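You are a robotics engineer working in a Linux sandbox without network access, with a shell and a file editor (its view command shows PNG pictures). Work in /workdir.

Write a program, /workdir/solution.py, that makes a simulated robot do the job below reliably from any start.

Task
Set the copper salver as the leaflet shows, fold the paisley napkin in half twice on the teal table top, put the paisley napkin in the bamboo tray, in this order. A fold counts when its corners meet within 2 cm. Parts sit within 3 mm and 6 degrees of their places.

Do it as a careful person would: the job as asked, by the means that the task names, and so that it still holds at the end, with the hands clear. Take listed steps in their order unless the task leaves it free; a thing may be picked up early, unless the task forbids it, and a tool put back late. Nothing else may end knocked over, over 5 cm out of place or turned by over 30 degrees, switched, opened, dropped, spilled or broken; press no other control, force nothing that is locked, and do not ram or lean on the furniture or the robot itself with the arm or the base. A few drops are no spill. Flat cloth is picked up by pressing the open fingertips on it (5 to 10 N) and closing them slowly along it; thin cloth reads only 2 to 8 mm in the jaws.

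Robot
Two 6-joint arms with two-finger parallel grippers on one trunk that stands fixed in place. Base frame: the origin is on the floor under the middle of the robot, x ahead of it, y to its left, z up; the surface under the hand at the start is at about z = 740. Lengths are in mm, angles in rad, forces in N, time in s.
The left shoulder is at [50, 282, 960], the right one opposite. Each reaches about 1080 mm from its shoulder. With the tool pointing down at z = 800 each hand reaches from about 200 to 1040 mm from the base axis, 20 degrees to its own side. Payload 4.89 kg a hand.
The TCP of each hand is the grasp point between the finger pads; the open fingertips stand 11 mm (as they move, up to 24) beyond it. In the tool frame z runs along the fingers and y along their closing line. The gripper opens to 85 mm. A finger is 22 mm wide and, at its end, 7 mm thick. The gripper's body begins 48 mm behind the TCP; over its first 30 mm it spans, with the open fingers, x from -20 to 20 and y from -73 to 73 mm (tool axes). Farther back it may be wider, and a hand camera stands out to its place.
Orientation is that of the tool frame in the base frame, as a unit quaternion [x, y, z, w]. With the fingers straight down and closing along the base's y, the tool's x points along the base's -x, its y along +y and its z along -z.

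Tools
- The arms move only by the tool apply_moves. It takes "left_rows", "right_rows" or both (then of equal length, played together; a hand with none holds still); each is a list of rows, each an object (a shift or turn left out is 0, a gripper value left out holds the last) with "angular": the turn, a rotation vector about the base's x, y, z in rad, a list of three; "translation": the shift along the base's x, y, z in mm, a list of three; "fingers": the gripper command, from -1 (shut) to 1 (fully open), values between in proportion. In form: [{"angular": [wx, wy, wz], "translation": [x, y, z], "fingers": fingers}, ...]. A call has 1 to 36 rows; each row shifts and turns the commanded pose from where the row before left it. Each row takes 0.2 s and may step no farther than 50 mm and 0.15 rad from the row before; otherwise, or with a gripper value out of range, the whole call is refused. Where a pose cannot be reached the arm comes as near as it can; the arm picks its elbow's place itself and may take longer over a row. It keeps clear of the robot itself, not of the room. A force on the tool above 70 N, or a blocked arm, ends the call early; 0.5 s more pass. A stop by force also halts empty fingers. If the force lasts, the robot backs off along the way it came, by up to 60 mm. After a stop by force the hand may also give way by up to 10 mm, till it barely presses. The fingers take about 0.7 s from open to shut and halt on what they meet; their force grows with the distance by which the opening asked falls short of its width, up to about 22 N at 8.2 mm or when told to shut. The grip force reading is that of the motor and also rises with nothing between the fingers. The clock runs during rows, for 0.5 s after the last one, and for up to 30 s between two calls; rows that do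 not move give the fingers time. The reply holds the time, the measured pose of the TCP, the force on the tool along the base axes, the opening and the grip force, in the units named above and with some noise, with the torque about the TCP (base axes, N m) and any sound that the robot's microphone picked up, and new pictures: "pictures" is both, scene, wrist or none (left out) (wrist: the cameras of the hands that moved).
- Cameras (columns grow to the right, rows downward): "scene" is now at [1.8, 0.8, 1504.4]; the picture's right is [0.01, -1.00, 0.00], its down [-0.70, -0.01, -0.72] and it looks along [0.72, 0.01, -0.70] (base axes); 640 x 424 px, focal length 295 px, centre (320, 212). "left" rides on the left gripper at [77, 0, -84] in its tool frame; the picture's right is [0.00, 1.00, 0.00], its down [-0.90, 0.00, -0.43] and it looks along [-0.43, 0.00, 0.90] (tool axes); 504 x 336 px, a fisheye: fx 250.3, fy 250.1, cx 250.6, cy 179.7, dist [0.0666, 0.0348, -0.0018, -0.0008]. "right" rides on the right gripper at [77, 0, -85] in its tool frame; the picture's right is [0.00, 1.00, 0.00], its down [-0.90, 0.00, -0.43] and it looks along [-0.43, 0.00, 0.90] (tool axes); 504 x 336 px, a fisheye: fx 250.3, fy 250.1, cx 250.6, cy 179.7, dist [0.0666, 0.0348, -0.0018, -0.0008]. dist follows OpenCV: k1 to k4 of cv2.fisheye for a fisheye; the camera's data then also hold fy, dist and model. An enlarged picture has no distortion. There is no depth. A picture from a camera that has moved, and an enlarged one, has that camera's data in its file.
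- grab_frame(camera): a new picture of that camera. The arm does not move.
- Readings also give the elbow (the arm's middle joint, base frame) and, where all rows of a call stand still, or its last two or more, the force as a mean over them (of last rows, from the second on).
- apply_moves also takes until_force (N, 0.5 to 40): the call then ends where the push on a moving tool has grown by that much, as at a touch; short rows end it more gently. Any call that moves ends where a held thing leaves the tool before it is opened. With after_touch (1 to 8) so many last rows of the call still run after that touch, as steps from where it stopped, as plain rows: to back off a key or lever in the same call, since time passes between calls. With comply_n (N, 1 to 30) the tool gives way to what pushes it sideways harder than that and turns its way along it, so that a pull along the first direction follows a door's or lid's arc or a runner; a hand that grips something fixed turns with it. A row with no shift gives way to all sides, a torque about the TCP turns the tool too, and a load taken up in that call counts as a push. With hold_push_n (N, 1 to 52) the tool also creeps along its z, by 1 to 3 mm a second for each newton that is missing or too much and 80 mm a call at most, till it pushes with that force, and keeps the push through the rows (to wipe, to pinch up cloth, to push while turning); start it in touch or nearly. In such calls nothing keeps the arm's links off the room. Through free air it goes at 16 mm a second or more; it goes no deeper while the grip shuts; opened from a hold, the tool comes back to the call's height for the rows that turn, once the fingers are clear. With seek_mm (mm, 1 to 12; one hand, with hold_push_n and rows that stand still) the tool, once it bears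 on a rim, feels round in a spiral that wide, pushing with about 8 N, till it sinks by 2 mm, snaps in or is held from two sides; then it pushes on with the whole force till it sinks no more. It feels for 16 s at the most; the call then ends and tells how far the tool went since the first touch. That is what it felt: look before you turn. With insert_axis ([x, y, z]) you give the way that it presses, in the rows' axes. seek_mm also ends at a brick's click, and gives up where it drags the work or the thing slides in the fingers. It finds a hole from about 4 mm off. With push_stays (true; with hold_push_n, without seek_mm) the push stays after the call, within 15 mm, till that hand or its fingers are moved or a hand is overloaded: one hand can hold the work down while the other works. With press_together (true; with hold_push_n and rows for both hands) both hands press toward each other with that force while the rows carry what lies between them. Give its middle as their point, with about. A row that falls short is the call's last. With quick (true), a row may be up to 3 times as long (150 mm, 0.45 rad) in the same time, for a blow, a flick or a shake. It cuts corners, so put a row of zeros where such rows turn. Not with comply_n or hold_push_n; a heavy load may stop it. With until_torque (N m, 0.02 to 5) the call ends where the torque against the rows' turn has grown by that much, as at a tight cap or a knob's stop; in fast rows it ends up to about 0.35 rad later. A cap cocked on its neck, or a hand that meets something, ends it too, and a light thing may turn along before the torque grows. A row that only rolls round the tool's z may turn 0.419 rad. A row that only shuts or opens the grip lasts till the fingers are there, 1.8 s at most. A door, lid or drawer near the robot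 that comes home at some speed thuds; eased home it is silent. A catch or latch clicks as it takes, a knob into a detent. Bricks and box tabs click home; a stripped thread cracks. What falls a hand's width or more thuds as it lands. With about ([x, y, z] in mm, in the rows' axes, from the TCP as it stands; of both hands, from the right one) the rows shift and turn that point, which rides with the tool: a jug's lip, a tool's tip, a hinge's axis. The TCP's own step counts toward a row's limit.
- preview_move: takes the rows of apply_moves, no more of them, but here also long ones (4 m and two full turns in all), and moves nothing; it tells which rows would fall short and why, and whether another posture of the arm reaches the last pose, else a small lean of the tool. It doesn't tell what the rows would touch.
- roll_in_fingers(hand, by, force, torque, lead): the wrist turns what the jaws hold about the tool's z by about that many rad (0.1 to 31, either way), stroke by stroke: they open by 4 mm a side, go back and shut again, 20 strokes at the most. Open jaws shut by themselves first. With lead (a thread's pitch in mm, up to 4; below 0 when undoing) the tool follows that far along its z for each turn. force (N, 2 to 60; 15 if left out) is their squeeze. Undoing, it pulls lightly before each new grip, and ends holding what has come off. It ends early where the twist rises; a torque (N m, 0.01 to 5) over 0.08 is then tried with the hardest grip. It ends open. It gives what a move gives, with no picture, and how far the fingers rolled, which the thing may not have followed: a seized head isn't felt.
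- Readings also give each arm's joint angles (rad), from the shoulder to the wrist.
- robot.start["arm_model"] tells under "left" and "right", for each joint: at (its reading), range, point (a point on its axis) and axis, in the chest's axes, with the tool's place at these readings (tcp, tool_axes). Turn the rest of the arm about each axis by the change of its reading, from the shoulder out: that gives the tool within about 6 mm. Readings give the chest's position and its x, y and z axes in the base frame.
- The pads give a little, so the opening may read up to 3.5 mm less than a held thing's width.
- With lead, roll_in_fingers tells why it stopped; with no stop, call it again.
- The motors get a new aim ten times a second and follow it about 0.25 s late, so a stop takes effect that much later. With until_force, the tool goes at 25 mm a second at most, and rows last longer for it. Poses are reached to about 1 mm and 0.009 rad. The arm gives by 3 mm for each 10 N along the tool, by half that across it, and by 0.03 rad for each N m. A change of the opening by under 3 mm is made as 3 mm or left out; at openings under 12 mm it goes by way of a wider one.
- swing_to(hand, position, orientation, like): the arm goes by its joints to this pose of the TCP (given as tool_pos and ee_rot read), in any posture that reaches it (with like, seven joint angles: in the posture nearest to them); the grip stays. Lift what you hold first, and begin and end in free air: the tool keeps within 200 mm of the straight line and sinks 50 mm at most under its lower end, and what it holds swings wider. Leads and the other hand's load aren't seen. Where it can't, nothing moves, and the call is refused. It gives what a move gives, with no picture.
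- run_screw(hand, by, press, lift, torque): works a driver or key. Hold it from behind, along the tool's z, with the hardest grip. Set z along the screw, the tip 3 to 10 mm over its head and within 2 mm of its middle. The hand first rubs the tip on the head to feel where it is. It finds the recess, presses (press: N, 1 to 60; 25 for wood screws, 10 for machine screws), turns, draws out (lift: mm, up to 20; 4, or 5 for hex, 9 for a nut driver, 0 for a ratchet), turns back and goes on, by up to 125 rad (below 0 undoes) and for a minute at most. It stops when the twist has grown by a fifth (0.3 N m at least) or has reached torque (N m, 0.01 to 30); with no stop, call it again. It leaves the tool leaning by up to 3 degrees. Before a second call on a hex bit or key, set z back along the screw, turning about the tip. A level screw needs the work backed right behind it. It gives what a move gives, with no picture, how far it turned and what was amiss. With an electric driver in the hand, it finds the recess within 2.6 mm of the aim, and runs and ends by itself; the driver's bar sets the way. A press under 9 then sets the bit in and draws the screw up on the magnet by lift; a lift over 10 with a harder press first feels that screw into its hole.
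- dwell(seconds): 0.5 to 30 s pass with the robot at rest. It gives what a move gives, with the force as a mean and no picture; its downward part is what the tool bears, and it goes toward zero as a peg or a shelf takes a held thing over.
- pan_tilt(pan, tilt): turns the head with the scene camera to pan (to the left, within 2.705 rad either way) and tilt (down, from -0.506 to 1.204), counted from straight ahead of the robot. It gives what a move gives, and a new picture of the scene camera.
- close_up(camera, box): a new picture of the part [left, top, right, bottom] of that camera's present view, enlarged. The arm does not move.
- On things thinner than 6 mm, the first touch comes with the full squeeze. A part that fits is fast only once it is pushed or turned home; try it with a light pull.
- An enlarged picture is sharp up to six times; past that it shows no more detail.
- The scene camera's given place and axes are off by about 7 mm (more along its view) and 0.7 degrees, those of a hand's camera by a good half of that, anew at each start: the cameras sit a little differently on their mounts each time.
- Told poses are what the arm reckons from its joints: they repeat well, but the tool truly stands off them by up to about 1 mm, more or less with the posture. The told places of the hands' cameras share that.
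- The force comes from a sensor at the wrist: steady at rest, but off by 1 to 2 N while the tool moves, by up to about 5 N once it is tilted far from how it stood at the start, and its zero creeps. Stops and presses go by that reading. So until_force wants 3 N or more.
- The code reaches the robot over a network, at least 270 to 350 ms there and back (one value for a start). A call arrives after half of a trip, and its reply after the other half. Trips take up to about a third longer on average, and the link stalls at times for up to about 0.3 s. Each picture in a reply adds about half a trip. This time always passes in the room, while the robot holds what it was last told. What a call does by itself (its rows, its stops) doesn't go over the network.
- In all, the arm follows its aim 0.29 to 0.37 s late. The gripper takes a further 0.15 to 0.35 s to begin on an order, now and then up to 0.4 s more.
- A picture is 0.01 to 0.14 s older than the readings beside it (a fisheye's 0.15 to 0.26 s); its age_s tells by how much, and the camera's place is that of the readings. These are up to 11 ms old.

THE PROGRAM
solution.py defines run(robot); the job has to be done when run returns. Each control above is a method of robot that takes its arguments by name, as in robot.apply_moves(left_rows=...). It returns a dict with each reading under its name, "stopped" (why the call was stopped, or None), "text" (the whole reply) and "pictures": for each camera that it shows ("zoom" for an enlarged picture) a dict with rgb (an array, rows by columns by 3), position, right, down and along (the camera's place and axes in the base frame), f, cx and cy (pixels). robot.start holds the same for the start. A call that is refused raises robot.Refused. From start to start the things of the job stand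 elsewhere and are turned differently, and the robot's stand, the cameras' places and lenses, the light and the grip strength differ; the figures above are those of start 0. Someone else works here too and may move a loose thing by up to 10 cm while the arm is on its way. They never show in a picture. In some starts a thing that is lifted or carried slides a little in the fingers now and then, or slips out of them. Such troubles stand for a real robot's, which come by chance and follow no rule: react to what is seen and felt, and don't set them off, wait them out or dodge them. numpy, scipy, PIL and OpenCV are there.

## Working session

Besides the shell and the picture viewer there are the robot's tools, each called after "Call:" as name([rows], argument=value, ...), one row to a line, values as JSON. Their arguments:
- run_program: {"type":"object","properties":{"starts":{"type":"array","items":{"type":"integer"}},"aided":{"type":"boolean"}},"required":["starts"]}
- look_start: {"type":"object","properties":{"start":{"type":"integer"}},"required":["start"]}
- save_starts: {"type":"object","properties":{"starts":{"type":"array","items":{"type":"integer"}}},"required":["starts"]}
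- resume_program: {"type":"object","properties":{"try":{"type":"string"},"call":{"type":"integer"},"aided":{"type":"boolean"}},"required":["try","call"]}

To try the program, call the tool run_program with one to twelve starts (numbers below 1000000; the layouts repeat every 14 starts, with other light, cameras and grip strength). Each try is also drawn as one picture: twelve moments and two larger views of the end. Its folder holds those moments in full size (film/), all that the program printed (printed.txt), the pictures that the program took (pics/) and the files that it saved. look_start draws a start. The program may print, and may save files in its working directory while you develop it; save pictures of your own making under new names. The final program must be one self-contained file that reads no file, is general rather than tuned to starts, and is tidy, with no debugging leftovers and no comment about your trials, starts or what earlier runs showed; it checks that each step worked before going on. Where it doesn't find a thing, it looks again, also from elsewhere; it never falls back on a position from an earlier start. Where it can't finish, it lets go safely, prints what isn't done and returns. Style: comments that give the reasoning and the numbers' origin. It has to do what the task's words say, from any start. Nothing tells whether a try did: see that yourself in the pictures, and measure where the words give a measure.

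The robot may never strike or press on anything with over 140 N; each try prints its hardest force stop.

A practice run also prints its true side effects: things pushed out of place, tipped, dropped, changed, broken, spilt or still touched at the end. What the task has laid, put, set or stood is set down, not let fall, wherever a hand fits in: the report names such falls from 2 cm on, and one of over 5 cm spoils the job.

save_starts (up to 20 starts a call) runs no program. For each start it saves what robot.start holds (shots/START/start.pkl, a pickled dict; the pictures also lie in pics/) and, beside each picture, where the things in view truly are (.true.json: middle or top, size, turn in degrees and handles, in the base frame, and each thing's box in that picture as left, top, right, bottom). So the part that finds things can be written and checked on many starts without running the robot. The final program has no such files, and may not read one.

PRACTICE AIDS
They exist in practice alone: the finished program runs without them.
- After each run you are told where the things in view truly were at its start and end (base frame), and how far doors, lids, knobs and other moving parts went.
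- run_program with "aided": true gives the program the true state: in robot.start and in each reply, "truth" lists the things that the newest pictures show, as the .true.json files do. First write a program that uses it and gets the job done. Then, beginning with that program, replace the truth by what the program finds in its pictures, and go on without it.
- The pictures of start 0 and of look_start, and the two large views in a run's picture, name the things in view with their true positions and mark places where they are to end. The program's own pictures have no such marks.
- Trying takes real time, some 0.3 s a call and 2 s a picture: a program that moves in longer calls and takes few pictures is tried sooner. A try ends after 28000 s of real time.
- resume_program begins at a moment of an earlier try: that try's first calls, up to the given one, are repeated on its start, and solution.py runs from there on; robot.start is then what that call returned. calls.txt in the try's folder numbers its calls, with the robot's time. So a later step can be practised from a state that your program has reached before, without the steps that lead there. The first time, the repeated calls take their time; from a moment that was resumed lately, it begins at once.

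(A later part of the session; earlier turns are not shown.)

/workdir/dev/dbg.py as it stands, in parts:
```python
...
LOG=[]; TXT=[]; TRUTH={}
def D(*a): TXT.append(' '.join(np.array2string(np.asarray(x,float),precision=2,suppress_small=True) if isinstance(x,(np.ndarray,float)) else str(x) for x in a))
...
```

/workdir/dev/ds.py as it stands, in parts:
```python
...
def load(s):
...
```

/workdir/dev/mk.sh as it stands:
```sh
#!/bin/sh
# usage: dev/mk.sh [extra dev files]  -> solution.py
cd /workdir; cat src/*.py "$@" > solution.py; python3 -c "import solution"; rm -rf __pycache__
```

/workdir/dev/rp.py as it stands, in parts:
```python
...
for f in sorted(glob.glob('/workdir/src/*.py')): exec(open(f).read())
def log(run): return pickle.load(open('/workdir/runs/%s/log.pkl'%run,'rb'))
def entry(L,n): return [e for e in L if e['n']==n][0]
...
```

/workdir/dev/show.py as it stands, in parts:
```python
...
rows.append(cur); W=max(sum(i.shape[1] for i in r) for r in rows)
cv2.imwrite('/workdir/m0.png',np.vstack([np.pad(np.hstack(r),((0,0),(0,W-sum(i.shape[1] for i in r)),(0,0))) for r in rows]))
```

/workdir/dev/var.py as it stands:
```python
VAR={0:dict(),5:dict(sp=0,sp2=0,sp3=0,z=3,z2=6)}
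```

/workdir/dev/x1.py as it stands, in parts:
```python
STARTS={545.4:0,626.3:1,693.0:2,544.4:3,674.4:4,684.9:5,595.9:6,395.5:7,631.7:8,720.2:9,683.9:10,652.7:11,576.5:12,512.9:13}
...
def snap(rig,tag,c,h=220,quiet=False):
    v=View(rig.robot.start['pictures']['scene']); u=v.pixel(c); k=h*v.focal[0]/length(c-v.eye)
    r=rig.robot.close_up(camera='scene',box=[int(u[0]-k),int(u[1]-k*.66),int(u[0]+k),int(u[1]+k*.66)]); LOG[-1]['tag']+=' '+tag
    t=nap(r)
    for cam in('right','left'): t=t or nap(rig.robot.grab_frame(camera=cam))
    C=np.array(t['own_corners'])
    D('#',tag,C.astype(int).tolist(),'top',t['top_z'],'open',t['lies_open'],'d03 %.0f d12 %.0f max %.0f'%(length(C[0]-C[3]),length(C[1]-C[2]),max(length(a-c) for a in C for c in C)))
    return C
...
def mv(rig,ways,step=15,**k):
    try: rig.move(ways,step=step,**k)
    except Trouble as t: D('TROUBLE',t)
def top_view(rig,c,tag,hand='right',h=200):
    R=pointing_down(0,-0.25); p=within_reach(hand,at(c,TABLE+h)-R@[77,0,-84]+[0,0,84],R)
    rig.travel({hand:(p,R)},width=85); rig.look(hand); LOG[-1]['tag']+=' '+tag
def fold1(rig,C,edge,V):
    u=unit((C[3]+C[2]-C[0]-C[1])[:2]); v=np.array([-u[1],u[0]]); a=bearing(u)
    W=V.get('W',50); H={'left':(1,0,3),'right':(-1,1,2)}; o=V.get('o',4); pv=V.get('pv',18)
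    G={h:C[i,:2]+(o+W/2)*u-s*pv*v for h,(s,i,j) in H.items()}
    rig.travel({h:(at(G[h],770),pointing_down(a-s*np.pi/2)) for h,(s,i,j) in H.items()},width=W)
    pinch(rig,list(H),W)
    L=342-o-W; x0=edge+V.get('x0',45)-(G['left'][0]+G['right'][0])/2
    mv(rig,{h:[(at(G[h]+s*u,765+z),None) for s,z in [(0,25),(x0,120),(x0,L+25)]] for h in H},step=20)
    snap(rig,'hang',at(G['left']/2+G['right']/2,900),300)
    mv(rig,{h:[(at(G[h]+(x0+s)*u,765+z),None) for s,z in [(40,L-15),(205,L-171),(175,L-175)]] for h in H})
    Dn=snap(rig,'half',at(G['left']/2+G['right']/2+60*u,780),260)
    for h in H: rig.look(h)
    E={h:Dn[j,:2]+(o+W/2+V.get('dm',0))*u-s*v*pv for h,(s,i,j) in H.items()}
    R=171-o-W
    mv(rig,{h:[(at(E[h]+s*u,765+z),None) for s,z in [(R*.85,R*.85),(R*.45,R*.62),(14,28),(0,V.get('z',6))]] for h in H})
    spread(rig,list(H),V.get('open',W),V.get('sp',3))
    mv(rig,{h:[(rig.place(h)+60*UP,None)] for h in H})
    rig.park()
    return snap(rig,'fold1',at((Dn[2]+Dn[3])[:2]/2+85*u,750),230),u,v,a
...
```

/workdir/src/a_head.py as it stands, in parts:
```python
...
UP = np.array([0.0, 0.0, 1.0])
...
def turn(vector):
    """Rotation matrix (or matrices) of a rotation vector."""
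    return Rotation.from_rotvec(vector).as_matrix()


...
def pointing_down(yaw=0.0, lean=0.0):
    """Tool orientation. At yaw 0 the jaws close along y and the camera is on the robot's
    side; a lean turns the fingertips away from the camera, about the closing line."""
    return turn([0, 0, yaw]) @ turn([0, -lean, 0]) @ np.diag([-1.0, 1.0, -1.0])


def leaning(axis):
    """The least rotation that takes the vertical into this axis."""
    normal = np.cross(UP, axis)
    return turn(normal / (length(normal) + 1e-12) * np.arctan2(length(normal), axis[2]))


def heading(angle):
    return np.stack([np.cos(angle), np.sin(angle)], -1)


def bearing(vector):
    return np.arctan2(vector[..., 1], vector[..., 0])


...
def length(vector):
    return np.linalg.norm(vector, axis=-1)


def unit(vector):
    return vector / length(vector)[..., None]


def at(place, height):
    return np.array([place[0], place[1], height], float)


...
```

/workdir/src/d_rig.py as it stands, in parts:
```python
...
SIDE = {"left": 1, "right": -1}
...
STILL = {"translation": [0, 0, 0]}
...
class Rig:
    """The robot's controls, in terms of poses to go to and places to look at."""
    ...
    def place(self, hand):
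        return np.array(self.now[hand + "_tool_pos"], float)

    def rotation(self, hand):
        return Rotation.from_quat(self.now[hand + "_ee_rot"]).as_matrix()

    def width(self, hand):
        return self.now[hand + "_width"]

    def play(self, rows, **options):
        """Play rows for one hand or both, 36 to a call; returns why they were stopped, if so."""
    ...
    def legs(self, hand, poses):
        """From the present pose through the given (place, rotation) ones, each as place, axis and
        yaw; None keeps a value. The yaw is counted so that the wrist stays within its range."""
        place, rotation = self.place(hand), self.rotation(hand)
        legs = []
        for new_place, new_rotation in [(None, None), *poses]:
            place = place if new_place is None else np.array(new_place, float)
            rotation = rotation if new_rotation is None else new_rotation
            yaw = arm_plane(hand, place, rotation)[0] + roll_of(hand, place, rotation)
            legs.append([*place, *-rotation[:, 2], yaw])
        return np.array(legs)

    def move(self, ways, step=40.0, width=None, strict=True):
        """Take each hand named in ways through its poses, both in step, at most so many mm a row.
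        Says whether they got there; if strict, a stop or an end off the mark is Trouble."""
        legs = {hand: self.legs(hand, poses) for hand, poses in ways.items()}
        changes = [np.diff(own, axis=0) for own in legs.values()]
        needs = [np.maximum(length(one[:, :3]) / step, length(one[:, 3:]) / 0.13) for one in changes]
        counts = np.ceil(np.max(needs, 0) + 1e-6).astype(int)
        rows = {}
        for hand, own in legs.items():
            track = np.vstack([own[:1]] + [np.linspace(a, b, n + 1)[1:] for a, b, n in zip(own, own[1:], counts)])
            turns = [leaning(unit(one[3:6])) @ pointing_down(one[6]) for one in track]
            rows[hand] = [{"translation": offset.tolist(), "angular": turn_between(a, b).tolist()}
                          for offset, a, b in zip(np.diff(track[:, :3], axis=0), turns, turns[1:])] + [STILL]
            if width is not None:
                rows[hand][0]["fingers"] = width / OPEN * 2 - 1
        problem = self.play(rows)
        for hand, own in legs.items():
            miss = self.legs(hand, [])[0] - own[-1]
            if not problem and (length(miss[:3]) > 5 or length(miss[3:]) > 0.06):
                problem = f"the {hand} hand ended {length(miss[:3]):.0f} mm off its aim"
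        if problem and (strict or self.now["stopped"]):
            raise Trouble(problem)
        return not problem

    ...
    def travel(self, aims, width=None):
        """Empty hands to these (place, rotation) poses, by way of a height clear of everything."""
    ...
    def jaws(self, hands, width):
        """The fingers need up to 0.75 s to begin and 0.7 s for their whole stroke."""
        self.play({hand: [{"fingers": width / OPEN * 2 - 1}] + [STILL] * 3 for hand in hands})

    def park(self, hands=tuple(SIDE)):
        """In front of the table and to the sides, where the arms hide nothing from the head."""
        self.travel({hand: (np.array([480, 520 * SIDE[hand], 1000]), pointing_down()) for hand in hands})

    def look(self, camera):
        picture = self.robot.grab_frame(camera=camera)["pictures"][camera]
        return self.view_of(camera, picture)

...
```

Call:
run_program(starts=[0,5], aided=true)

```text
start 0: the program ran to its end; ended at 121 s after 42 calls; force stops 0; side effects: none; picture: runs/021_start0/film.png
truly, at the start (base frame, mm): glass holder middle [730.0, 412.0, 760.0], turned 16.0 degrees; guest glass middle [853.0, 381.0, 780.0], turned 100.0 degrees; glass holder middle [740.0, 170.0, 760.0], turned 85.0 degrees; guest glass middle [657.0, 194.0, 780.0], turned -88.0 degrees; sugar pot middle [726.0, 67.0, 760.0], turned 111.0 degrees; sugar pot lid middle [628.0, 111.0, 755.0], turned 106.0 degrees; paisley napkin middle [830.0, -179.0, 740.0], its own corners [[651.0, -4.0, 741.0], [658.0, -347.0, 741.0], [1000.0, -347.0, 741.0], [993.0, -3.0, 741.0]], 100% lying open; teal table top top [963.0, -150.0, 740.0], turned -90.0 degrees; guest basket top [866.0, -507.0, 745.0], turned -89.0 degrees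; copper salver middle [878.0, 180.0, 746.0], turned -90.0 degrees
truly, at the end (base frame, mm): glass holder middle [730.0, 412.0, 760.0], turned 16.0 degrees; guest glass middle [853.0, 381.0, 780.0], turned 100.0 degrees; glass holder middle [740.0, 170.0, 760.0], turned 85.0 degrees; guest glass middle [657.0, 194.0, 780.0], turned -88.0 degrees; sugar pot middle [726.0, 67.0, 760.0], turned 111.0 degrees; sugar pot lid middle [628.0, 111.0, 755.0], turned 106.0 degrees; paisley napkin middle [840.0, -534.0, 759.0], its own corners [[764.0, -493.0, 747.0], [791.0, -595.0, 746.0], [787.0, -546.0, 772.0], [756.0, -493.0, 746.0]], 18% lying open; teal table top top [963.0, -150.0, 740.0], turned -90.0 degrees; guest basket top [866.0, -507.0, 745.0], turned -89.0 degrees

start 5: the program ran to its end; ended at 130 s after 39 calls; force stops 0; side effects: none; picture: runs/021_start5/film.png
truly, at the start (base frame, mm): glass holder middle [881.0, 468.0, 760.0], turned 50.0 degrees; guest glass middle [641.0, 350.0, 780.0], turned -92.0 degrees; glass holder middle [733.0, 305.0, 760.0], turned 88.0 degrees; guest glass middle [659.0, 516.0, 780.0], turned 135.0 degrees; sugar pot middle [742.0, 187.0, 760.0], turned -117.0 degrees; sugar pot lid middle [635.0, 200.0, 755.0], turned -88.0 degrees; paisley napkin middle [858.0, -87.0, 740.0], its own corners [[676.0, 85.0, 741.0], [690.0, -259.0, 741.0], [1031.0, -251.0, 741.0], [1017.0, 92.0, 741.0]], 100% lying open; teal table top top [963.0, -50.0, 740.0], turned -90.0 degrees; guest basket top [783.0, -419.0, 745.0], turned -91.0 degrees; copper salver middle [878.0, 280.0, 746.0], turned -90.0 degrees; bamboo tray middle [783.0, -419.0, 754.0], turned -91.0 degrees
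truly, at the end (base frame, mm): glass holder middle [881.0, 468.0, 760.0], turned 50.0 degrees; guest glass middle [641.0, 350.0, 780.0], turned -92.0 degrees; glass holder middle [733.0, 305.0, 760.0], turned 88.0 degrees; guest glass middle [659.0, 516.0, 780.0], turned 135.0 degrees; sugar pot middle [742.0, 187.0, 760.0], turned -117.0 degrees; sugar pot lid middle [635.0, 200.0, 755.0], turned -88.0 degrees; paisley napkin middle [746.0, -439.0, 760.0], its own corners [[666.0, -348.0, 746.0], [730.0, -522.0, 746.0], [744.0, -471.0, 760.0], [729.0, -412.0, 746.0]], 20% lying open; teal table top top [963.0, -50.0, 740.0], turned -90.0 degrees; guest basket top [783.0, -419.0, 745.0], turned -91.0 degrees; bamboo tray middle [783.0, -419.0, 754.0], turned -91.0 degrees
```

```bash
cd /workdir; cat runs/021_start*/dbg.txt; cat > dev/multi.py <<'E'
# usage: multi.py RUNNO regex cols width -> m0.png
import sys,pickle,cv2,glob,re,numpy as np
ims=[];w=int(sys.argv[4])
for d in sorted(glob.glob('/workdir/runs/%03d_start*'%int(sys.argv[1])),key=lambda d:int(d.split('start')[1])):
    for e in pickle.load(open(d+'/log.pkl','rb')):
        if re.search(sys.argv[2],d.split('_')[-1]+' '+e['tag']+' '+e['cam']):
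            im=np.ascontiguousarray(e['pic']['rgb'][...,::-1]); h=w*2//3
            k=min(w/im.shape[1],h/im.shape[0]); im=cv2.resize(im,None,fx=k,fy=k,interpolation=cv2.INTER_AREA)[:h,:w]
            im=np.pad(im,((0,h-im.shape[0]),(0,w-im.shape[1]),(0,0)))
            cv2.putText(im,d.split('start')[-1]+' '+e['tag'].split('/')[-1].split(' ')[-1]+' '+str(e.get('n','')),(3,14),0,0.5,(0,255,255),1); ims.append(im)
c=int(sys.argv[3]); ims+=[ims[0]*0]*(-len(ims)%c)
cv2.imwrite('/workdir/m0.png',np.vstack([np.hstack(ims[i:i+c]) for i in range(0,len(ims),c)]))
E
python3 dev/multi.py 21 '(hang|half|fold1|hang2|half2|fold2|end) scene|top' 5 360
```

```text
variant 0 {}
  pinch [5.6, 5.6] [np.float64(764.7), np.float64(765.2)]
TROUBLE the left hand ended 5 mm off its aim
# hang [[628, -4, 1035], [641, -345, 1032], [656, -355, 759], [659, -12, 758]] top 1065. open 0.11 d03 279 d12 274 max 447
# half [[804, -4, 840], [817, -346, 836], [662, -355, 741], [659, -12, 741]] top 869. open 0.58 d03 176 d12 182 max 391
  spread [np.float64(762.2), np.float64(762.6)]
# fold1 [[676, -20, 744], [648, -347, 741], [654, -354, 741], [666, -11, 741]] top 771. open 0.5 d03 14 d12 9 max 343
  pinch [11.2] [np.float64(765.7)]
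# hang2 [[673, -284, 777], [679, -360, 1045], [657, -335, 1003], [660, -331, 764]] top 1070. open 0.09 d03 50 d12 54 max 283
# half2 [[669, -223, 747], [670, -172, 847], [659, -153, 802], [718, -329, 741]] top 867. open 0.23 d03 117 d12 50 max 195
  spread [np.float64(765.7)]
# fold2 [[672, -217, 741], [710, -268, 760], [705, -220, 755], [705, -336, 741]] top 787. open 0.23 d03 123 d12 49 max 123
  pinch [7.6] [np.float64(767.4)]
held 6.7
  spread [np.float64(767.9)]
# end [[764, -493, 747], [791, -595, 746], [787, -546, 772], [756, -493, 746]] top 788. open 0.18 d03 8 d12 56 max 108
variant 5 {'sp': 0, 'sp2': 0, 'sp3': 0, 'z': 3, 'z2': 6}
  pinch [4.4, 12.4] [np.float64(765.5), np.float64(765.6)]
TROUBLE the left hand ended 5 mm off its aim
# hang [[625, 84, 1036], [644, -253, 1048], [658, -265, 760], [650, 78, 760]] top 1067. open 0.11 d03 277 d12 289 max 446
# half [[802, 88, 840], [821, -250, 852], [667, -266, 741], [654, 77, 741]] top 871. open 0.59 d03 178 d12 191 max 392
  spread [np.float64(773.8), np.float64(768.5)]
TROUBLE the left hand ended 6 mm off its aim
# fold1 [[669, 70, 743], [678, -261, 743], [665, -267, 741], [655, 77, 741]] top 770. open 0.49 d03 16 d12 14 max 344
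  pinch [2.8] [np.float64(766.2)]
TROUBLE the right hand ended 5 mm off its aim
# hang2 [[702, -209, 771], [691, -272, 1042], [674, -260, 997], [677, -252, 761]] top 1067. open 0.09 d03 51 d12 50 max 282
# half2 [[720, -164, 742], [720, -112, 840], [722, -100, 792], [684, -201, 741]] top 866. open 0.21 d03 52 d12 50 max 138
  spread [np.float64(770.4)]
# fold2 [[691, -204, 741], [764, -199, 758], [763, -147, 742], [688, -227, 741]] top 790. open 0.23 d03 23 d12 54 max 110
  pinch [4.0] [np.float64(767.7)]
held 3.6
  spread [np.float64(775.7)]
# end [[666, -348, 746], [730, -522, 746], [744, -471, 760], [729, -412, 746]] top 802. open 0.2 d03 90 d12 55 max 185
```

View /workdir/m0.png

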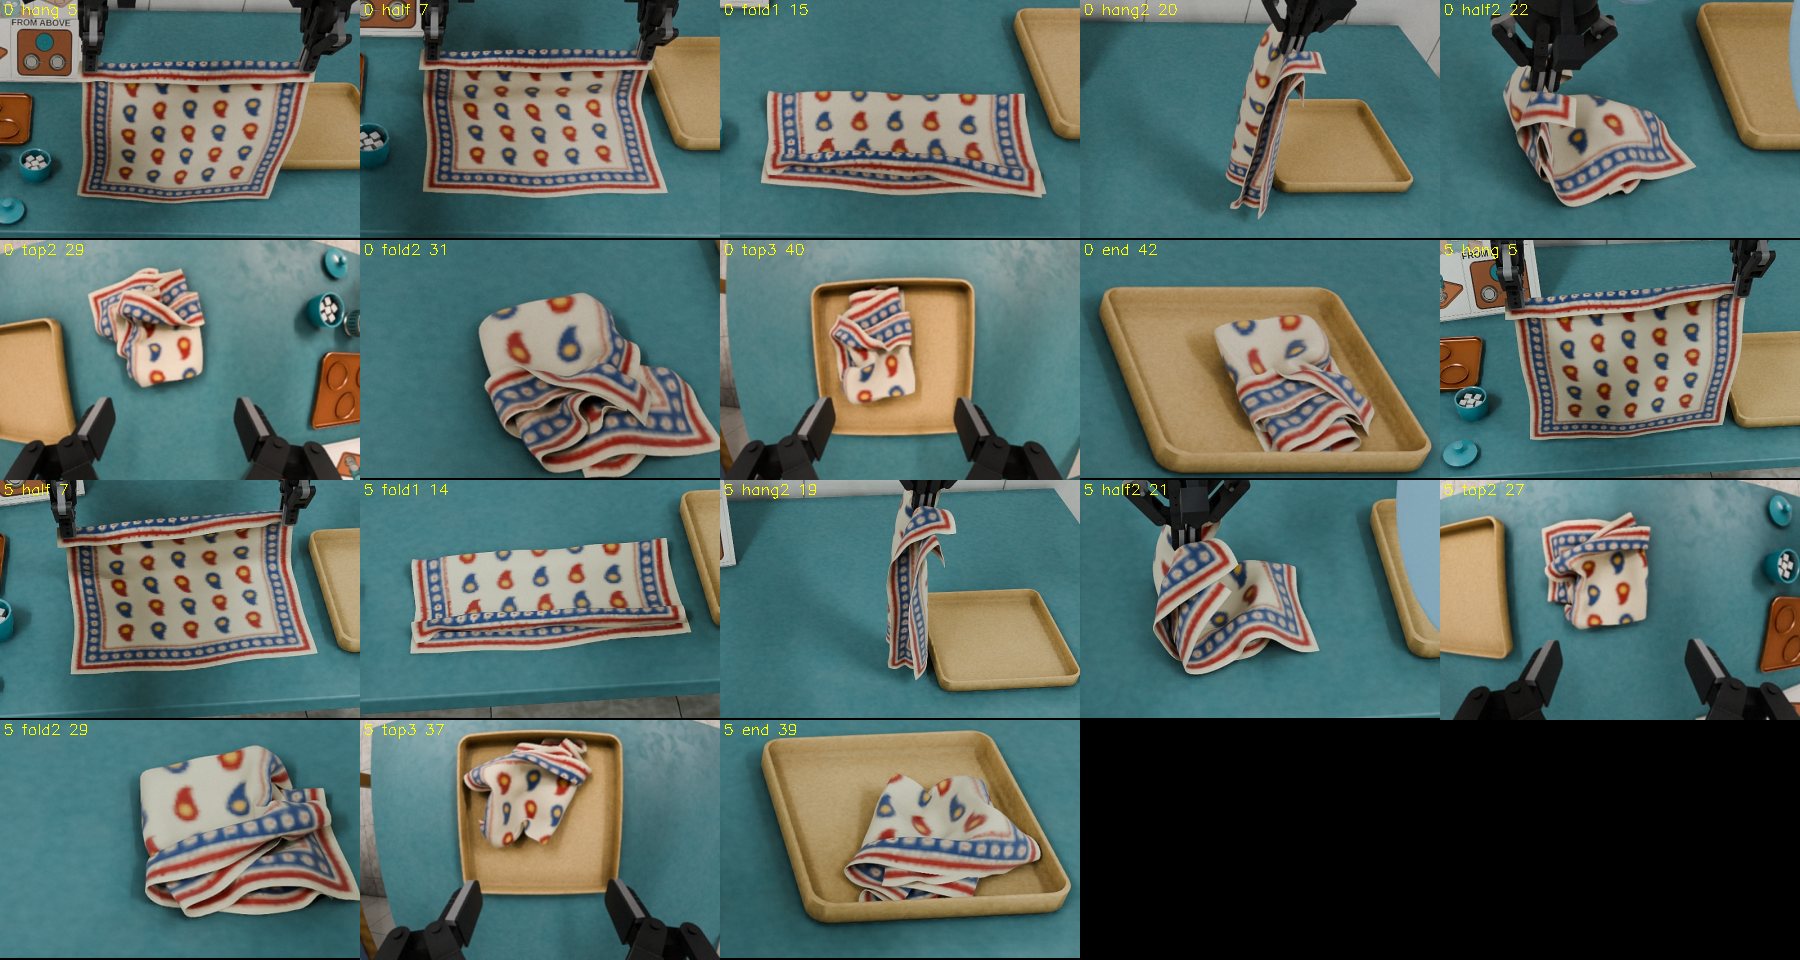

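```bash
cd /workdir
python3 - <<'E'
def rep(f,a,b):
    s=open(f).read(); assert a in s,(f,a); open(f,'w').write(s.replace(a,b))
f='src/a_head.py'
rep(f,'''def leaning(axis):
    """The least rotation that takes the vertical into this axis."""
    normal = np.cross(UP, axis)
    return turn(normal / (length(normal) + 1e-12) * np.arctan2(length(normal), axis[2]))
''','''def lean_of(axis):
    """Rotation vector of the least turn that takes the vertical into this axis."""
    normal = np.cross(UP, axis)
    return normal / (length(normal) + 1e-12) * np.arctan2(length(normal), axis[2])


def leaning(axis):
    return turn(lean_of(axis))
''')
f='src/d_rig.py'
rep(f,"each as place, axis and\n        yaw;","each as place, lean and\n        yaw;")
rep(f,"legs.append([*place, *-rotation[:, 2], yaw])","legs.append([*place, *lean_of(-rotation[:, 2]), yaw])")
rep(f,"length(one[:, 3:]) / 0.13)","(length(one[:, 3:6]) + abs(one[:, 6])) / 0.14)")
rep(f,"turns = [leaning(unit(one[3:6])) @ pointing_down(one[6]) for one in track]","turns = [turn(one[3:6]) @ pointing_down(one[6]) for one in track]")
rep('src/e_tea.py',"leaning(unit(one[3:6])) @ pointing_down(one[6])","turn(one[3:6]) @ pointing_down(one[6])")
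s=open('dev/x1.py').read()
open('dev/xh.py','w').write(s[:s.index('def fold1')]+'''
def hide(rig):
    rig.robot.pan_tilt(pan=2.5,tilt=-0.4)
    mv(rig,{h:[(at(rig.place(h),max(950,rig.place(h)[2])),None),(np.array([250,650*SIDE[h],950]),pointing_down(SIDE[h]*1.5))] for h in SIDE},step=45,strict=False)
''')
E
cat > dev/x2.py <<'E'
def tilted(h,t,a=0): return turn([0,0,a])@turn([0,-t,0])@pointing_down(-SIDE[h]*np.pi/2)
def press_drag(rig,tracks,push,w=0):
    # tracks: hand -> list of (xy,yaw)
    rig.travel({h:(at(t[0][0],774),pointing_down(t[0][1])) for h,t in tracks.items()},width=w)
    rig.play({h:[STILL]*5 for h in tracks},hold_push_n=push)
    rows={h:[{'translation':[*(b[0]-a[0]),0],'angular':[0,0,b[1]-a[1]]} for a,b in zip(t,t[1:])]+[STILL] for h,t in tracks.items()}
    rig.play(rows,hold_push_n=push)
    D('  dragged',*[x for h,t in tracks.items() for x in (rig.place(h)-at(t[-1][0],740),np.array(rig.now[h+'_contact_force']))])
    mv(rig,{h:[(rig.place(h)+45*UP,None)] for h in tracks},strict=False)
def rigid_tracks(P,c0,c1,ang,n):
    return {h:[(c0+(c1-c0)*k+turn([0,0,ang*k])[:2,:2]@(p-c0),y+ang*k) for k in np.linspace(0,1,n+1)] for h,(p,y) in P.items()}
def scoop_fold(rig,N,F_of,edge,V,tag,Ltot):
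    # N: hand -> near corner xy
    t=np.radians(V.get('tau',75)); W=V.get('W',55); pv=V.get('pv',16); d=np.array([np.sin(t),0,-np.cos(t)])
    G={h:np.array([edge-V.get('gap',12),N[h][1]-SIDE[h]*pv,V.get('zf',739)])-25*d for h in N}
    mv(rig,{h:[(at(G[h],840)-[40,0,0],tilted(h,t/2)),(G[h]+[-45,0,0],tilted(h,t))] for h in N},step=30,width=W)
    mv(rig,{h:[(G[h],None)] for h in N},step=10)
    snap(rig,tag+'pre',(G['left']+G['right'])/2+[60,0,0],200)
    for h in N: rig.look(h); LOG[-1]['tag']+=' '+tag+'pre'
    rig.jaws(list(N),0); D('  widths',[rig.width(h) for h in N])
    def pose(h,s,z,tt): return (at(G[h]+25*d+[s,0,0],740+z)-25*np.array([np.sin(tt),0,-np.cos(tt)]),tilted(h,tt))
    # lift, drawing the far edge to edge+far
    far=V.get('far',200)
    s1=far-(Ltot-20)+75
    mv(rig,{h:[pose(h,-10,25,t*.85),pose(h,s1*.6,70,t*.6),pose(h,s1,125,t*.45),pose(h,s1+70,150,t*.3)] for h in N})
    Dn=snap(rig,tag+'up',(G['left']+G['right'])/2+[100,0,50],240)
    for h in N: rig.look(h); LOG[-1]['tag']+=' '+tag+'up'
    F=F_of(Dn); te=np.radians(V.get('tend',0)); m=V.get('m',20)
    E={h:F[h]+[-m,-SIDE[h]*pv] for h in N}
    def pose2(h,s,z,tt): return (at(E[h]+[s,0],740+z)-25*np.array([np.sin(tt),0,-np.cos(tt)]),tilted(h,tt))
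    mv(rig,{h:[pose2(h,-130,135,t*.15),pose2(h,-70,100,0),pose2(h,-20,45,te),pose2(h,0,V.get('ze',10),te)] for h in N})
    D('  held',[rig.width(h) for h in N])
    rig.jaws(list(N),V.get('open',50))
    mv(rig,{h:[(rig.place(h)+60*UP,None)] for h in N})
def _run(robot):
    rig=Rig(robot); n=STARTS[robot.start['left_tool_pos'][0]]; V=VAR.get(n,{}); D('variant',n,V)
    tr={t['name']:t for t in robot.start['truth']}
    C=np.array(tr['paisley napkin']['own_corners']); edge=tr['teal table top']['top'][0]-365
    u=unit((C[3]+C[2]-C[0]-C[1])[:2]); v=unit((C[0]-C[1])[:2]); a=bearing(v)-np.pi/2; oh=V.get('oh',35)
    P={'left':(C[0,:2]+(oh+15)*u-25*v,a-np.pi/2),'right':(C[1,:2]+(oh+15)*u+25*v,a+np.pi/2)}
    c0=(C[0]+C[1])[:2]/2; c1=np.array([edge-oh,c0[1]])
    press_drag(rig,rigid_tracks(P,c0,c1,-a,int(length(c1-c0)/8)+2),V.get('push',6))
    C=snap(rig,'over',at(c1+[100,0],740),240)
    scoop_fold(rig,{'left':C[0,:2],'right':C[1,:2]},lambda Dn:{'left':Dn[3,:2],'right':Dn[2,:2]},edge,V,'f1',342)
    rig.park()
    C=snap(rig,'fold1',at(c1+[140,0],750),230)
    # turn the strip
    c0=C[:,:2].mean(0)-[80,0]; v=unit((C[0]+C[3]-C[1]-C[2])[:2]); a=bearing(v)-np.pi/2
    c1=np.array([edge-oh+172,c0[1]+V.get('dy',0)])
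    if V.get('one'):
        press_drag(rig,rigid_tracks({'right':(c0,a)},c0,c1,np.pi/2-a,24),V.get('push2',8),85)
    else:
        P={'left':(c0+122*v,a-np.pi/2),'right':(c0-122*v,a)}
        press_drag(rig,rigid_tracks(P,c0,c1,np.pi/2-a,30),V.get('push2',6))
    rig.park()
    C=snap(rig,'turned',at(c1,750),230)
    hide(rig)
E
echo "VAR={0:dict(one=1),5:dict(tau=60,dy=-80)}" > dev/var.py; dev/mk.sh dev/dbg.py dev/var.py dev/xh.py dev/x2.py
```

```text
(no output)
```

Call:
run_program(starts=[0,5], aided=true)

```text
start 0: the program ran to its end; ended at 69 s after 28 calls; force stops 0; side effects: none; picture: runs/022_start0/film.png
truly, at the start (base frame, mm): glass holder middle [730.0, 412.0, 760.0], turned 16.0 degrees; guest glass middle [853.0, 381.0, 780.0], turned 100.0 degrees; glass holder middle [740.0, 170.0, 760.0], turned 85.0 degrees; guest glass middle [657.0, 194.0, 780.0], turned -88.0 degrees; sugar pot middle [726.0, 67.0, 760.0], turned 111.0 degrees; sugar pot lid middle [628.0, 111.0, 755.0], turned 106.0 degrees; paisley napkin middle [830.0, -179.0, 740.0], its own corners [[651.0, -4.0, 741.0], [658.0, -347.0, 741.0], [1000.0, -347.0, 741.0], [993.0, -3.0, 741.0]], 100% lying open; teal table top top [963.0, -150.0, 740.0], turned -90.0 degrees; guest basket top [866.0, -507.0, 745.0], turned -89.0 degrees; copper salver middle [878.0, 180.0, 746.0], turned -90.0 degrees
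truly, at the end (base frame, mm): glass holder middle [740.0, 170.0, 760.0], turned 85.0 degrees; guest glass middle [657.0, 194.0, 780.0], turned -88.0 degrees; sugar pot middle [726.0, 67.0, 760.0], turned 111.0 degrees; sugar pot lid middle [628.0, 111.0, 755.0], turned 106.0 degrees; paisley napkin middle [739.0, -181.0, 742.0], its own corners [[583.0, -67.0, 741.0], [917.0, -129.0, 743.0], [918.0, -130.0, 741.0], [578.0, -82.0, 741.0]], 53% lying open; teal table top top [963.0, -150.0, 740.0], turned -90.0 degrees

start 5: the program ran to its end; ended at 74 s after 28 calls; force stops 0; side effects: none; picture: runs/022_start5/film.png
truly, at the start (base frame, mm): glass holder middle [881.0, 468.0, 760.0], turned 50.0 degrees; guest glass middle [641.0, 350.0, 780.0], turned -92.0 degrees; glass holder middle [733.0, 305.0, 760.0], turned 88.0 degrees; guest glass middle [659.0, 516.0, 780.0], turned 135.0 degrees; sugar pot middle [742.0, 187.0, 760.0], turned -117.0 degrees; sugar pot lid middle [635.0, 200.0, 755.0], turned -88.0 degrees; paisley napkin middle [858.0, -87.0, 740.0], its own corners [[676.0, 85.0, 741.0], [690.0, -259.0, 741.0], [1031.0, -251.0, 741.0], [1017.0, 92.0, 741.0]], 100% lying open; teal table top top [963.0, -50.0, 740.0], turned -90.0 degrees; guest basket top [783.0, -419.0, 745.0], turned -91.0 degrees; copper salver middle [878.0, 280.0, 746.0], turned -90.0 degrees; bamboo tray middle [783.0, -419.0, 754.0], turned -91.0 degrees
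truly, at the end (base frame, mm): guest glass middle [641.0, 350.0, 780.0], turned -92.0 degrees; glass holder middle [733.0, 305.0, 760.0], turned 88.0 degrees; sugar pot middle [742.0, 187.0, 760.0], turned -117.0 degrees; sugar pot lid middle [635.0, 200.0, 755.0], turned -88.0 degrees; paisley napkin middle [740.0, -171.0, 742.0], its own corners [[569.0, -81.0, 733.0], [908.0, -90.0, 744.0], [908.0, -96.0, 741.0], [566.0, -101.0, 737.0]], 53% lying open; teal table top top [963.0, -50.0, 740.0], turned -90.0 degrees
```

```bash
cd /workdir; cat runs/022_start*/dbg.txt; python3 dev/multi.py 22 '(over|pre|up|fold1|turned) scene|pre right' 6 300
```

```text
variant 0 {'one': 1}
  dragged [ 0.91 -0.39 24.5 ] [ 1.4 -0.1  5.6] [ 0.71 -0.02 24.9 ] [1.4 0.6 4.2]
# over [[566, -4, 734], [567, -347, 729], [905, -355, 741], [906, -11, 741]] top 743. open 1. d03 340 d12 338 max 488
TROUBLE the left hand ended 19 mm off its aim
# f1pre [[566, -4, 734], [567, -347, 729], [905, -355, 741], [906, -11, 741]] top 743. open 1. d03 340 d12 338 max 488
  widths [1.7, 1.7]
# f1up [[602, -4, 906], [603, -345, 906], [804, -351, 741], [801, -7, 741]] top 906. open 0.64 d03 259 d12 260 max 434
  held [1.7, 1.7]
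# fold1 [[815, -10, 741], [806, -351, 743], [805, -351, 741], [799, -8, 741]] top 760. open 0.53 d03 16 d12 2 max 343
  dragged [ 1.2  0.3 11.6] [-0.1  0.1  8.8]
# turned [[583, -67, 741], [917, -129, 743], [918, -130, 741], [578, -82, 741]] top 760. open 0.53 d03 16 d12 2 max 343
variant 5 {'tau': 60, 'dy': -80}
  dragged [ 1.21  0.89 25.  ] [ 2.  -0.1  6.2] [ 1.61  0.48 25.4 ] [ 2.4 -0.3  7.1]
# over [[565, 85, 733], [567, -258, 730], [906, -265, 741], [906, 79, 741]] top 742. open 1. d03 341 d12 339 max 489
# f1pre [[565, 85, 733], [567, -258, 730], [906, -265, 741], [906, 79, 741]] top 742. open 1. d03 341 d12 339 max 489
  widths [2.4, 2.0]
# f1up [[602, 84, 909], [602, -257, 908], [801, -264, 741], [801, 80, 741]] top 909. open 0.65 d03 260 d12 260 max 435
  held [1.6, 1.6]
# fold1 [[816, 77, 741], [811, -263, 744], [805, -263, 741], [796, 80, 741]] top 759. open 0.53 d03 20 d12 7 max 343
  dragged [ 0.9   0.25 25.2 ] [0.5 2.3 6.1] [ 0.3  -0.75 25.6 ] [-0.2 -1.5  5.3]
# turned [[569, -81, 733], [908, -90, 744], [908, -96, 741], [566, -101, 737]] top 759. open 0.53 d03 21 d12 7 max 342
```

View /workdir/m0.png

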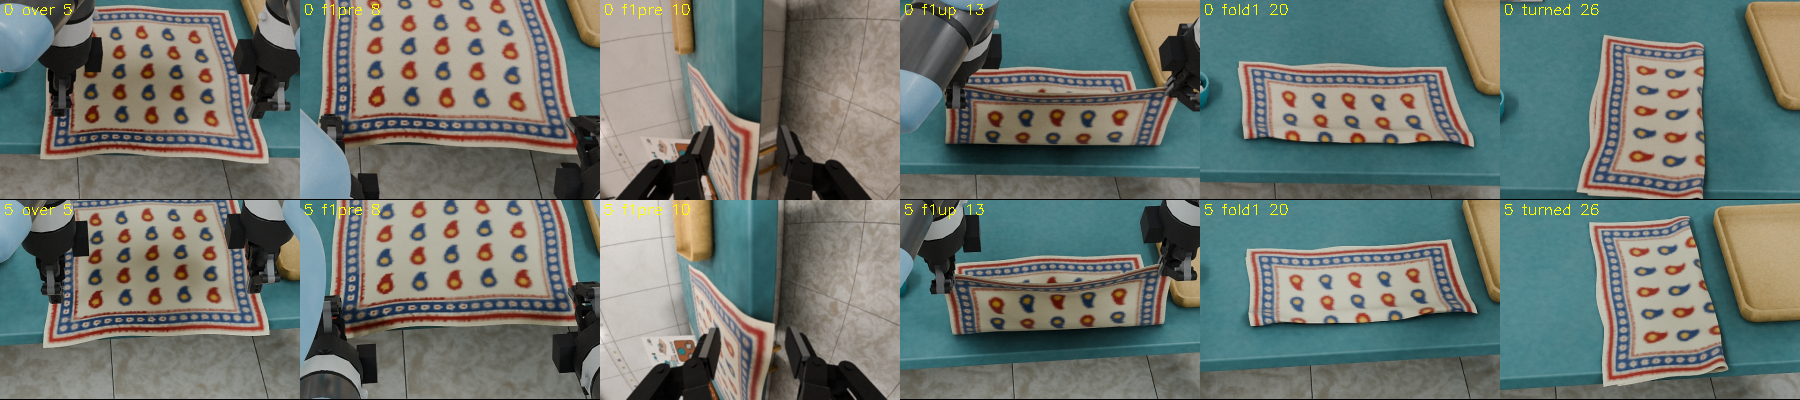

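```bash
cd /workdir
python3 - <<'E'
s=open('dev/x2.py').read()
open('dev/x3.py','w').write(s[:s.index('def scoop_fold')]+'''
def tip_pose(h,tip,t,a=0):
    R=tilted(h,t,a); return (np.array(tip,float)-25*R[:,2],R)
def scoop(rig,Y,edge,V,W,side=None):
    t=np.radians(V.get('tau',60)); tip={h:np.array([edge-V.get('gap',12),y,V.get('zf',739)]) for h,y in Y.items()}
    mv(rig,{h:[(at(rig.place(h),max(rig.place(h)[2],850)),None),tip_pose(side or h,tip[h]+[-30,0,90],t/2),tip_pose(side or h,tip[h]+[-40,0,0],t)] for h in Y},step=30,width=W)
    mv(rig,{h:[tip_pose(side or h,tip[h],t)] for h in Y},step=10)
    for h in Y: rig.look(h); LOG[-1]['tag']+=' pre'
    rig.jaws(list(Y),0); D('  widths',[rig.width(h) for h in Y])
    return tip,t
def fold(rig,Y,F_of,edge,V,tag,m,W):
    tip,t=scoop(rig,Y,edge,V,W)
    s1=V.get('far',200)-322+75
    mv(rig,{h:[tip_pose(h,tip[h]+[s,0,z],t*k) for s,z,k in [(-10,25,.85),(s1*.6,70,.6),(s1,125,.45),(s1+70,150,.3)]] for h in Y})
    Dn=snap(rig,tag+'up',(tip['left']+tip['right'])/2+[100,0,50],240)
    for h in Y: rig.look(h); LOG[-1]['tag']+=' '+tag+'up'
    E=F_of(Dn)
    mv(rig,{h:[tip_pose(h,at(E[h]+[s-m,0],740+z),t*k) for s,z,k in [(-130,135,.15),(-70,100,0),(-20,45,0),(0,V.get('ze'+tag,10),0)]] for h in Y})
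    D('  held',[rig.width(h) for h in Y],'tips',*[rig.place(h)[:2] for h in Y])
    rig.jaws(list(Y),V.get('open',50))
    mv(rig,{h:[(rig.place(h)+60*UP,None)] for h in Y})
def _run(robot):
    rig=Rig(robot); n=STARTS[robot.start['left_tool_pos'][0]]; V=VAR.get(n,{}); D('variant',n,V)
    tr={t['name']:t for t in robot.start['truth']}
    C=np.array(tr['paisley napkin']['own_corners']); edge=tr['teal table top']['top'][0]-365
    u=unit((C[3]+C[2]-C[0]-C[1])[:2]); v=unit((C[0]-C[1])[:2]); a=bearing(v)-np.pi/2; oh=V.get('oh',35); pv=16
    P={'left':(C[0,:2]+(oh+15)*u-25*v,a-np.pi/2),'right':(C[1,:2]+(oh+15)*u+25*v,a+np.pi/2)}
    c0=(C[0]+C[1])[:2]/2; c1=np.array([edge-oh,c0[1]])
    press_drag(rig,rigid_tracks(P,c0,c1,-a,int(length(c1-c0)/8)+2),V.get('push',6))
    C=snap(rig,'over',at(c1+[100,0],740),240)
    fold(rig,{'left':C[0,1]-pv,'right':C[1,1]+pv},lambda Dn:{'left':Dn[3,:2]-[0,pv],'right':Dn[2,:2]+[0,pv]},edge,V,'f1',V.get('m',27),55)
    rig.park()
    C=snap(rig,'fold1',at(c1+[140,0],750),230)
    c0=C[:,:2].mean(0)-[80,0]; v=unit((C[0]+C[3]-C[1]-C[2])[:2]); a=bearing(v)-np.pi/2
    c1=np.array([edge-10+172,c0[1]+V.get('dy',0)])
    press_drag(rig,rigid_tracks({'right':(c0,a-.8)},c0,c1,np.pi/2-a+0.17,24),V.get('push2',8),85)
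    C=snap(rig,'turned',at(c1,750),230)
    N=(C[0]+C[3])[:2]/2; u=unit((C[1]+C[2]-C[0]-C[3])[:2]); v=np.array([-u[1],u[0]]); a=bearing(u)
    c0=N-83*v; c1=np.array([edge-oh,c1[1]])
    press_drag(rig,rigid_tracks({'right':(c0+100*u,a)},c0,c1,-a,8),V.get('push2',8),85)
    rig.park(['right'])
    C=snap(rig,'over2',at(c1+[140,0],750),230)
    N=(C[0]+C[3])[:2]/2; wd=V.get('wd',148)
    fold(rig,{'left':N[1]-pv,'right':N[1]-wd},lambda Dn:{'left':(Dn[1]+Dn[2])[:2]/2-[0,pv],'right':(Dn[1]+Dn[2])[:2]/2-[0,wd]},edge,V,'f2',V.get('m2',27),65)
    rig.park()
    C=snap(rig,'fold2',at(c1+[140,0],750),150)
    K=C[:,:2].mean(0); top_view(rig,K-[85,85],'top2')
    c0=K-[V.get('len',162),83]; c1=np.array([edge-oh,c0[1]])
    press_drag(rig,rigid_tracks({'right':(c0+[70,0],0)},c0,c1,0,10),V.get('push2',8),85)
    C=snap(rig,'over3',at(c1+[80,0],750),150)
    h='right'; tip,t=scoop(rig,{h:c1[1]+V.get('off3',0)},edge,V,75,side='left'); tip=tip[h]
    T=tr['guest basket']; ty=np.radians((T['yaw']+45)%90-45); tc=np.array(T['top'][:2])
    if V.get('lay')=='hang':
        a=ty; w=heading(a); e=tc-62*w
        way=[(tip+[-10,0,25],t*.9,0),(tip+[20,0,120],t*.7,0),(tip+[60,0,210],t*.6,0),(at(e+150*w,745+200),t*.6,a),(at(e+150*w,745+158),t*.6,a),(at(e+100*w,745+135),t*.5,a),(at(e+40*w,745+70),t*.3,a),(at(e,745+14),0,a)]
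    else:
        a=ty+np.pi/2; w=heading(a); e=tc-62*w; H=V.get('H3',70)
        way=[(tip+[-10,0,25],t*.9,0),(tip+[10,0,H+30],t*.7,0.1),(at(e+230*w,740+H+30),t*.5,a),(at(e+150*w,740+H),t*.5,a),(at(e+40*w,745+H*.8),t*.3,a),(at(e,745+14),0,a)]
    mv(rig,{h:[tip_pose('left',*x) for x in way[:3]]})
    snap(rig,'carry',way[2][0],200)
    mv(rig,{h:[tip_pose('left',*x) for x in way[3:]]})
    D('held',rig.width(h)); rig.jaws([h],45)
    mv(rig,{h:[(rig.place(h)+80*UP,None)]})
    top_view(rig,tc,'top3'); rig.park([h])
    snap(rig,'end',at(tc,750),190)
    hide(rig)
''')
E
echo "VAR={0:dict(lay='hang'),5:dict(),10:dict(lay='hang',dy=-30),6:dict(H3=90)}" > dev/var.py; dev/mk.sh dev/dbg.py dev/var.py dev/xh.py dev/x3.py
```

```text
(no output)
```

Call:
run_program(starts=[0,5,6,10], aided=true)

```text
start 0: the program ran to its end; ended at 168 s after 67 calls; force stops 0; side effects: none; picture: runs/023_start0/film.png
truly, at the start (base frame, mm): glass holder middle [730.0, 412.0, 760.0], turned 16.0 degrees; guest glass middle [853.0, 381.0, 780.0], turned 100.0 degrees; glass holder middle [740.0, 170.0, 760.0], turned 85.0 degrees; guest glass middle [657.0, 194.0, 780.0], turned -88.0 degrees; sugar pot middle [726.0, 67.0, 760.0], turned 111.0 degrees; sugar pot lid middle [628.0, 111.0, 755.0], turned 106.0 degrees; paisley napkin middle [830.0, -179.0, 740.0], its own corners [[651.0, -4.0, 741.0], [658.0, -347.0, 741.0], [1000.0, -347.0, 741.0], [993.0, -3.0, 741.0]], 100% lying open; teal table top top [963.0, -150.0, 740.0], turned -90.0 degrees; guest basket top [866.0, -507.0, 745.0], turned -89.0 degrees; copper salver middle [878.0, 180.0, 746.0], turned -90.0 degrees
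truly, at the end (base frame, mm): glass holder middle [740.0, 170.0, 760.0], turned 85.0 degrees; guest glass middle [657.0, 194.0, 780.0], turned -88.0 degrees; sugar pot middle [726.0, 67.0, 760.0], turned 111.0 degrees; sugar pot lid middle [628.0, 111.0, 755.0], turned 106.0 degrees; paisley napkin middle [891.0, -502.0, 761.0], its own corners [[916.0, -407.0, 746.0], [935.0, -413.0, 746.0], [933.0, -465.0, 748.0], [934.0, -450.0, 773.0]], 22% lying open; teal table top top [963.0, -150.0, 740.0], turned -90.0 degrees; guest basket top [866.0, -507.0, 745.0], turned -89.0 degrees

start 5: the program ran to its end; ended at 165 s after 66 calls; force stops 0; side effects: none; picture: runs/023_start5/film.png
truly, at the start (base frame, mm): glass holder middle [881.0, 468.0, 760.0], turned 50.0 degrees; guest glass middle [641.0, 350.0, 780.0], turned -92.0 degrees; glass holder middle [733.0, 305.0, 760.0], turned 88.0 degrees; guest glass middle [659.0, 516.0, 780.0], turned 135.0 degrees; sugar pot middle [742.0, 187.0, 760.0], turned -117.0 degrees; sugar pot lid middle [635.0, 200.0, 755.0], turned -88.0 degrees; paisley napkin middle [858.0, -87.0, 740.0], its own corners [[676.0, 85.0, 741.0], [690.0, -259.0, 741.0], [1031.0, -251.0, 741.0], [1017.0, 92.0, 741.0]], 100% lying open; teal table top top [963.0, -50.0, 740.0], turned -90.0 degrees; guest basket top [783.0, -419.0, 745.0], turned -91.0 degrees; copper salver middle [878.0, 280.0, 746.0], turned -90.0 degrees; bamboo tray middle [783.0, -419.0, 754.0], turned -91.0 degrees
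truly, at the end (base frame, mm): glass holder middle [733.0, 305.0, 760.0], turned 88.0 degrees; sugar pot middle [742.0, 187.0, 760.0], turned -117.0 degrees; sugar pot lid middle [635.0, 200.0, 755.0], turned -88.0 degrees; paisley napkin middle [784.0, -417.0, 748.0], its own corners [[691.0, -339.0, 749.0], [696.0, -342.0, 747.0], [698.0, -342.0, 746.0], [703.0, -353.0, 751.0]], 27% lying open; teal table top top [963.0, -50.0, 740.0], turned -90.0 degrees; guest basket top [783.0, -419.0, 745.0], turned -91.0 degrees

start 6: the program ran to its end; ended at 169 s after 66 calls; force stops 0; side effects: none; picture: runs/023_start6/film.png
truly, at the start (base frame, mm): glass holder middle [686.0, 448.0, 760.0], turned 107.0 degrees; guest glass middle [783.0, 547.0, 780.0], turned 114.0 degrees; glass holder middle [751.0, 348.0, 760.0], turned 87.0 degrees; guest glass middle [631.0, 284.0, 780.0], turned -144.0 degrees; sugar pot middle [748.0, 164.0, 760.0], turned -95.0 degrees; sugar pot lid middle [658.0, 193.0, 755.0], turned -97.0 degrees; paisley napkin middle [788.0, -70.0, 740.0], its own corners [[606.0, 102.0, 741.0], [620.0, -241.0, 741.0], [961.0, -235.0, 741.0], [947.0, 109.0, 741.0]], 100% lying open; teal table top top [963.0, -50.0, 740.0], turned -90.0 degrees; guest basket top [875.0, -435.0, 745.0], turned -82.0 degrees; copper salver middle [878.0, 280.0, 746.0], turned -90.0 degrees; bamboo tray middle [875.0, -435.0, 754.0], turned -82.0 degrees
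truly, at the end (base frame, mm): guest glass middle [631.0, 284.0, 780.0], turned -144.0 degrees; sugar pot middle [748.0, 164.0, 760.0], turned -95.0 degrees; sugar pot lid middle [658.0, 193.0, 755.0], turned -97.0 degrees; paisley napkin middle [876.0, -435.0, 748.0], its own corners [[772.0, -366.0, 749.0], [781.0, -363.0, 747.0], [785.0, -363.0, 746.0], [801.0, -373.0, 749.0]], 28% lying open; teal table top top [963.0, -50.0, 740.0], turned -90.0 degrees; guest basket top [875.0, -435.0, 745.0], turned -82.0 degrees

start 10: the program ran to its end; ended at 165 s after 67 calls; force stops 0; side effects: none; picture: runs/023_start10/film.png
truly, at the start (base frame, mm): glass holder middle [786.0, 558.0, 760.0], turned -169.0 degrees; guest glass middle [700.0, 456.0, 780.0], turned 104.0 degrees; glass holder middle [771.0, 351.0, 760.0], turned 91.0 degrees; guest glass middle [687.0, 372.0, 780.0], turned -85.0 degrees; sugar pot middle [767.0, 257.0, 760.0], turned 94.0 degrees; sugar pot lid middle [681.0, 287.0, 755.0], turned -115.0 degrees; paisley napkin middle [880.0, 20.0, 740.0], its own corners [[705.0, 199.0, 741.0], [705.0, -144.0, 741.0], [1046.0, -151.0, 741.0], [1046.0, 192.0, 741.0]], 100% lying open; teal table top top [1013.0, 50.0, 740.0], turned -90.0 degrees; guest basket top [913.0, -329.0, 745.0], turned -79.0 degrees; copper salver middle [928.0, 380.0, 746.0], turned -90.0 degrees
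truly, at the end (base frame, mm): glass holder middle [771.0, 351.0, 760.0], turned 91.0 degrees; sugar pot middle [767.0, 257.0, 760.0], turned 94.0 degrees; sugar pot lid middle [681.0, 287.0, 755.0], turned -115.0 degrees; paisley napkin middle [938.0, -318.0, 760.0], its own corners [[960.0, -216.0, 746.0], [958.0, -223.0, 747.0], [979.0, -250.0, 756.0], [982.0, -262.0, 766.0]], 22% lying open; teal table top top [1013.0, 50.0, 740.0], turned -90.0 degrees; guest basket top [913.0, -329.0, 745.0], turned -79.0 degrees
```

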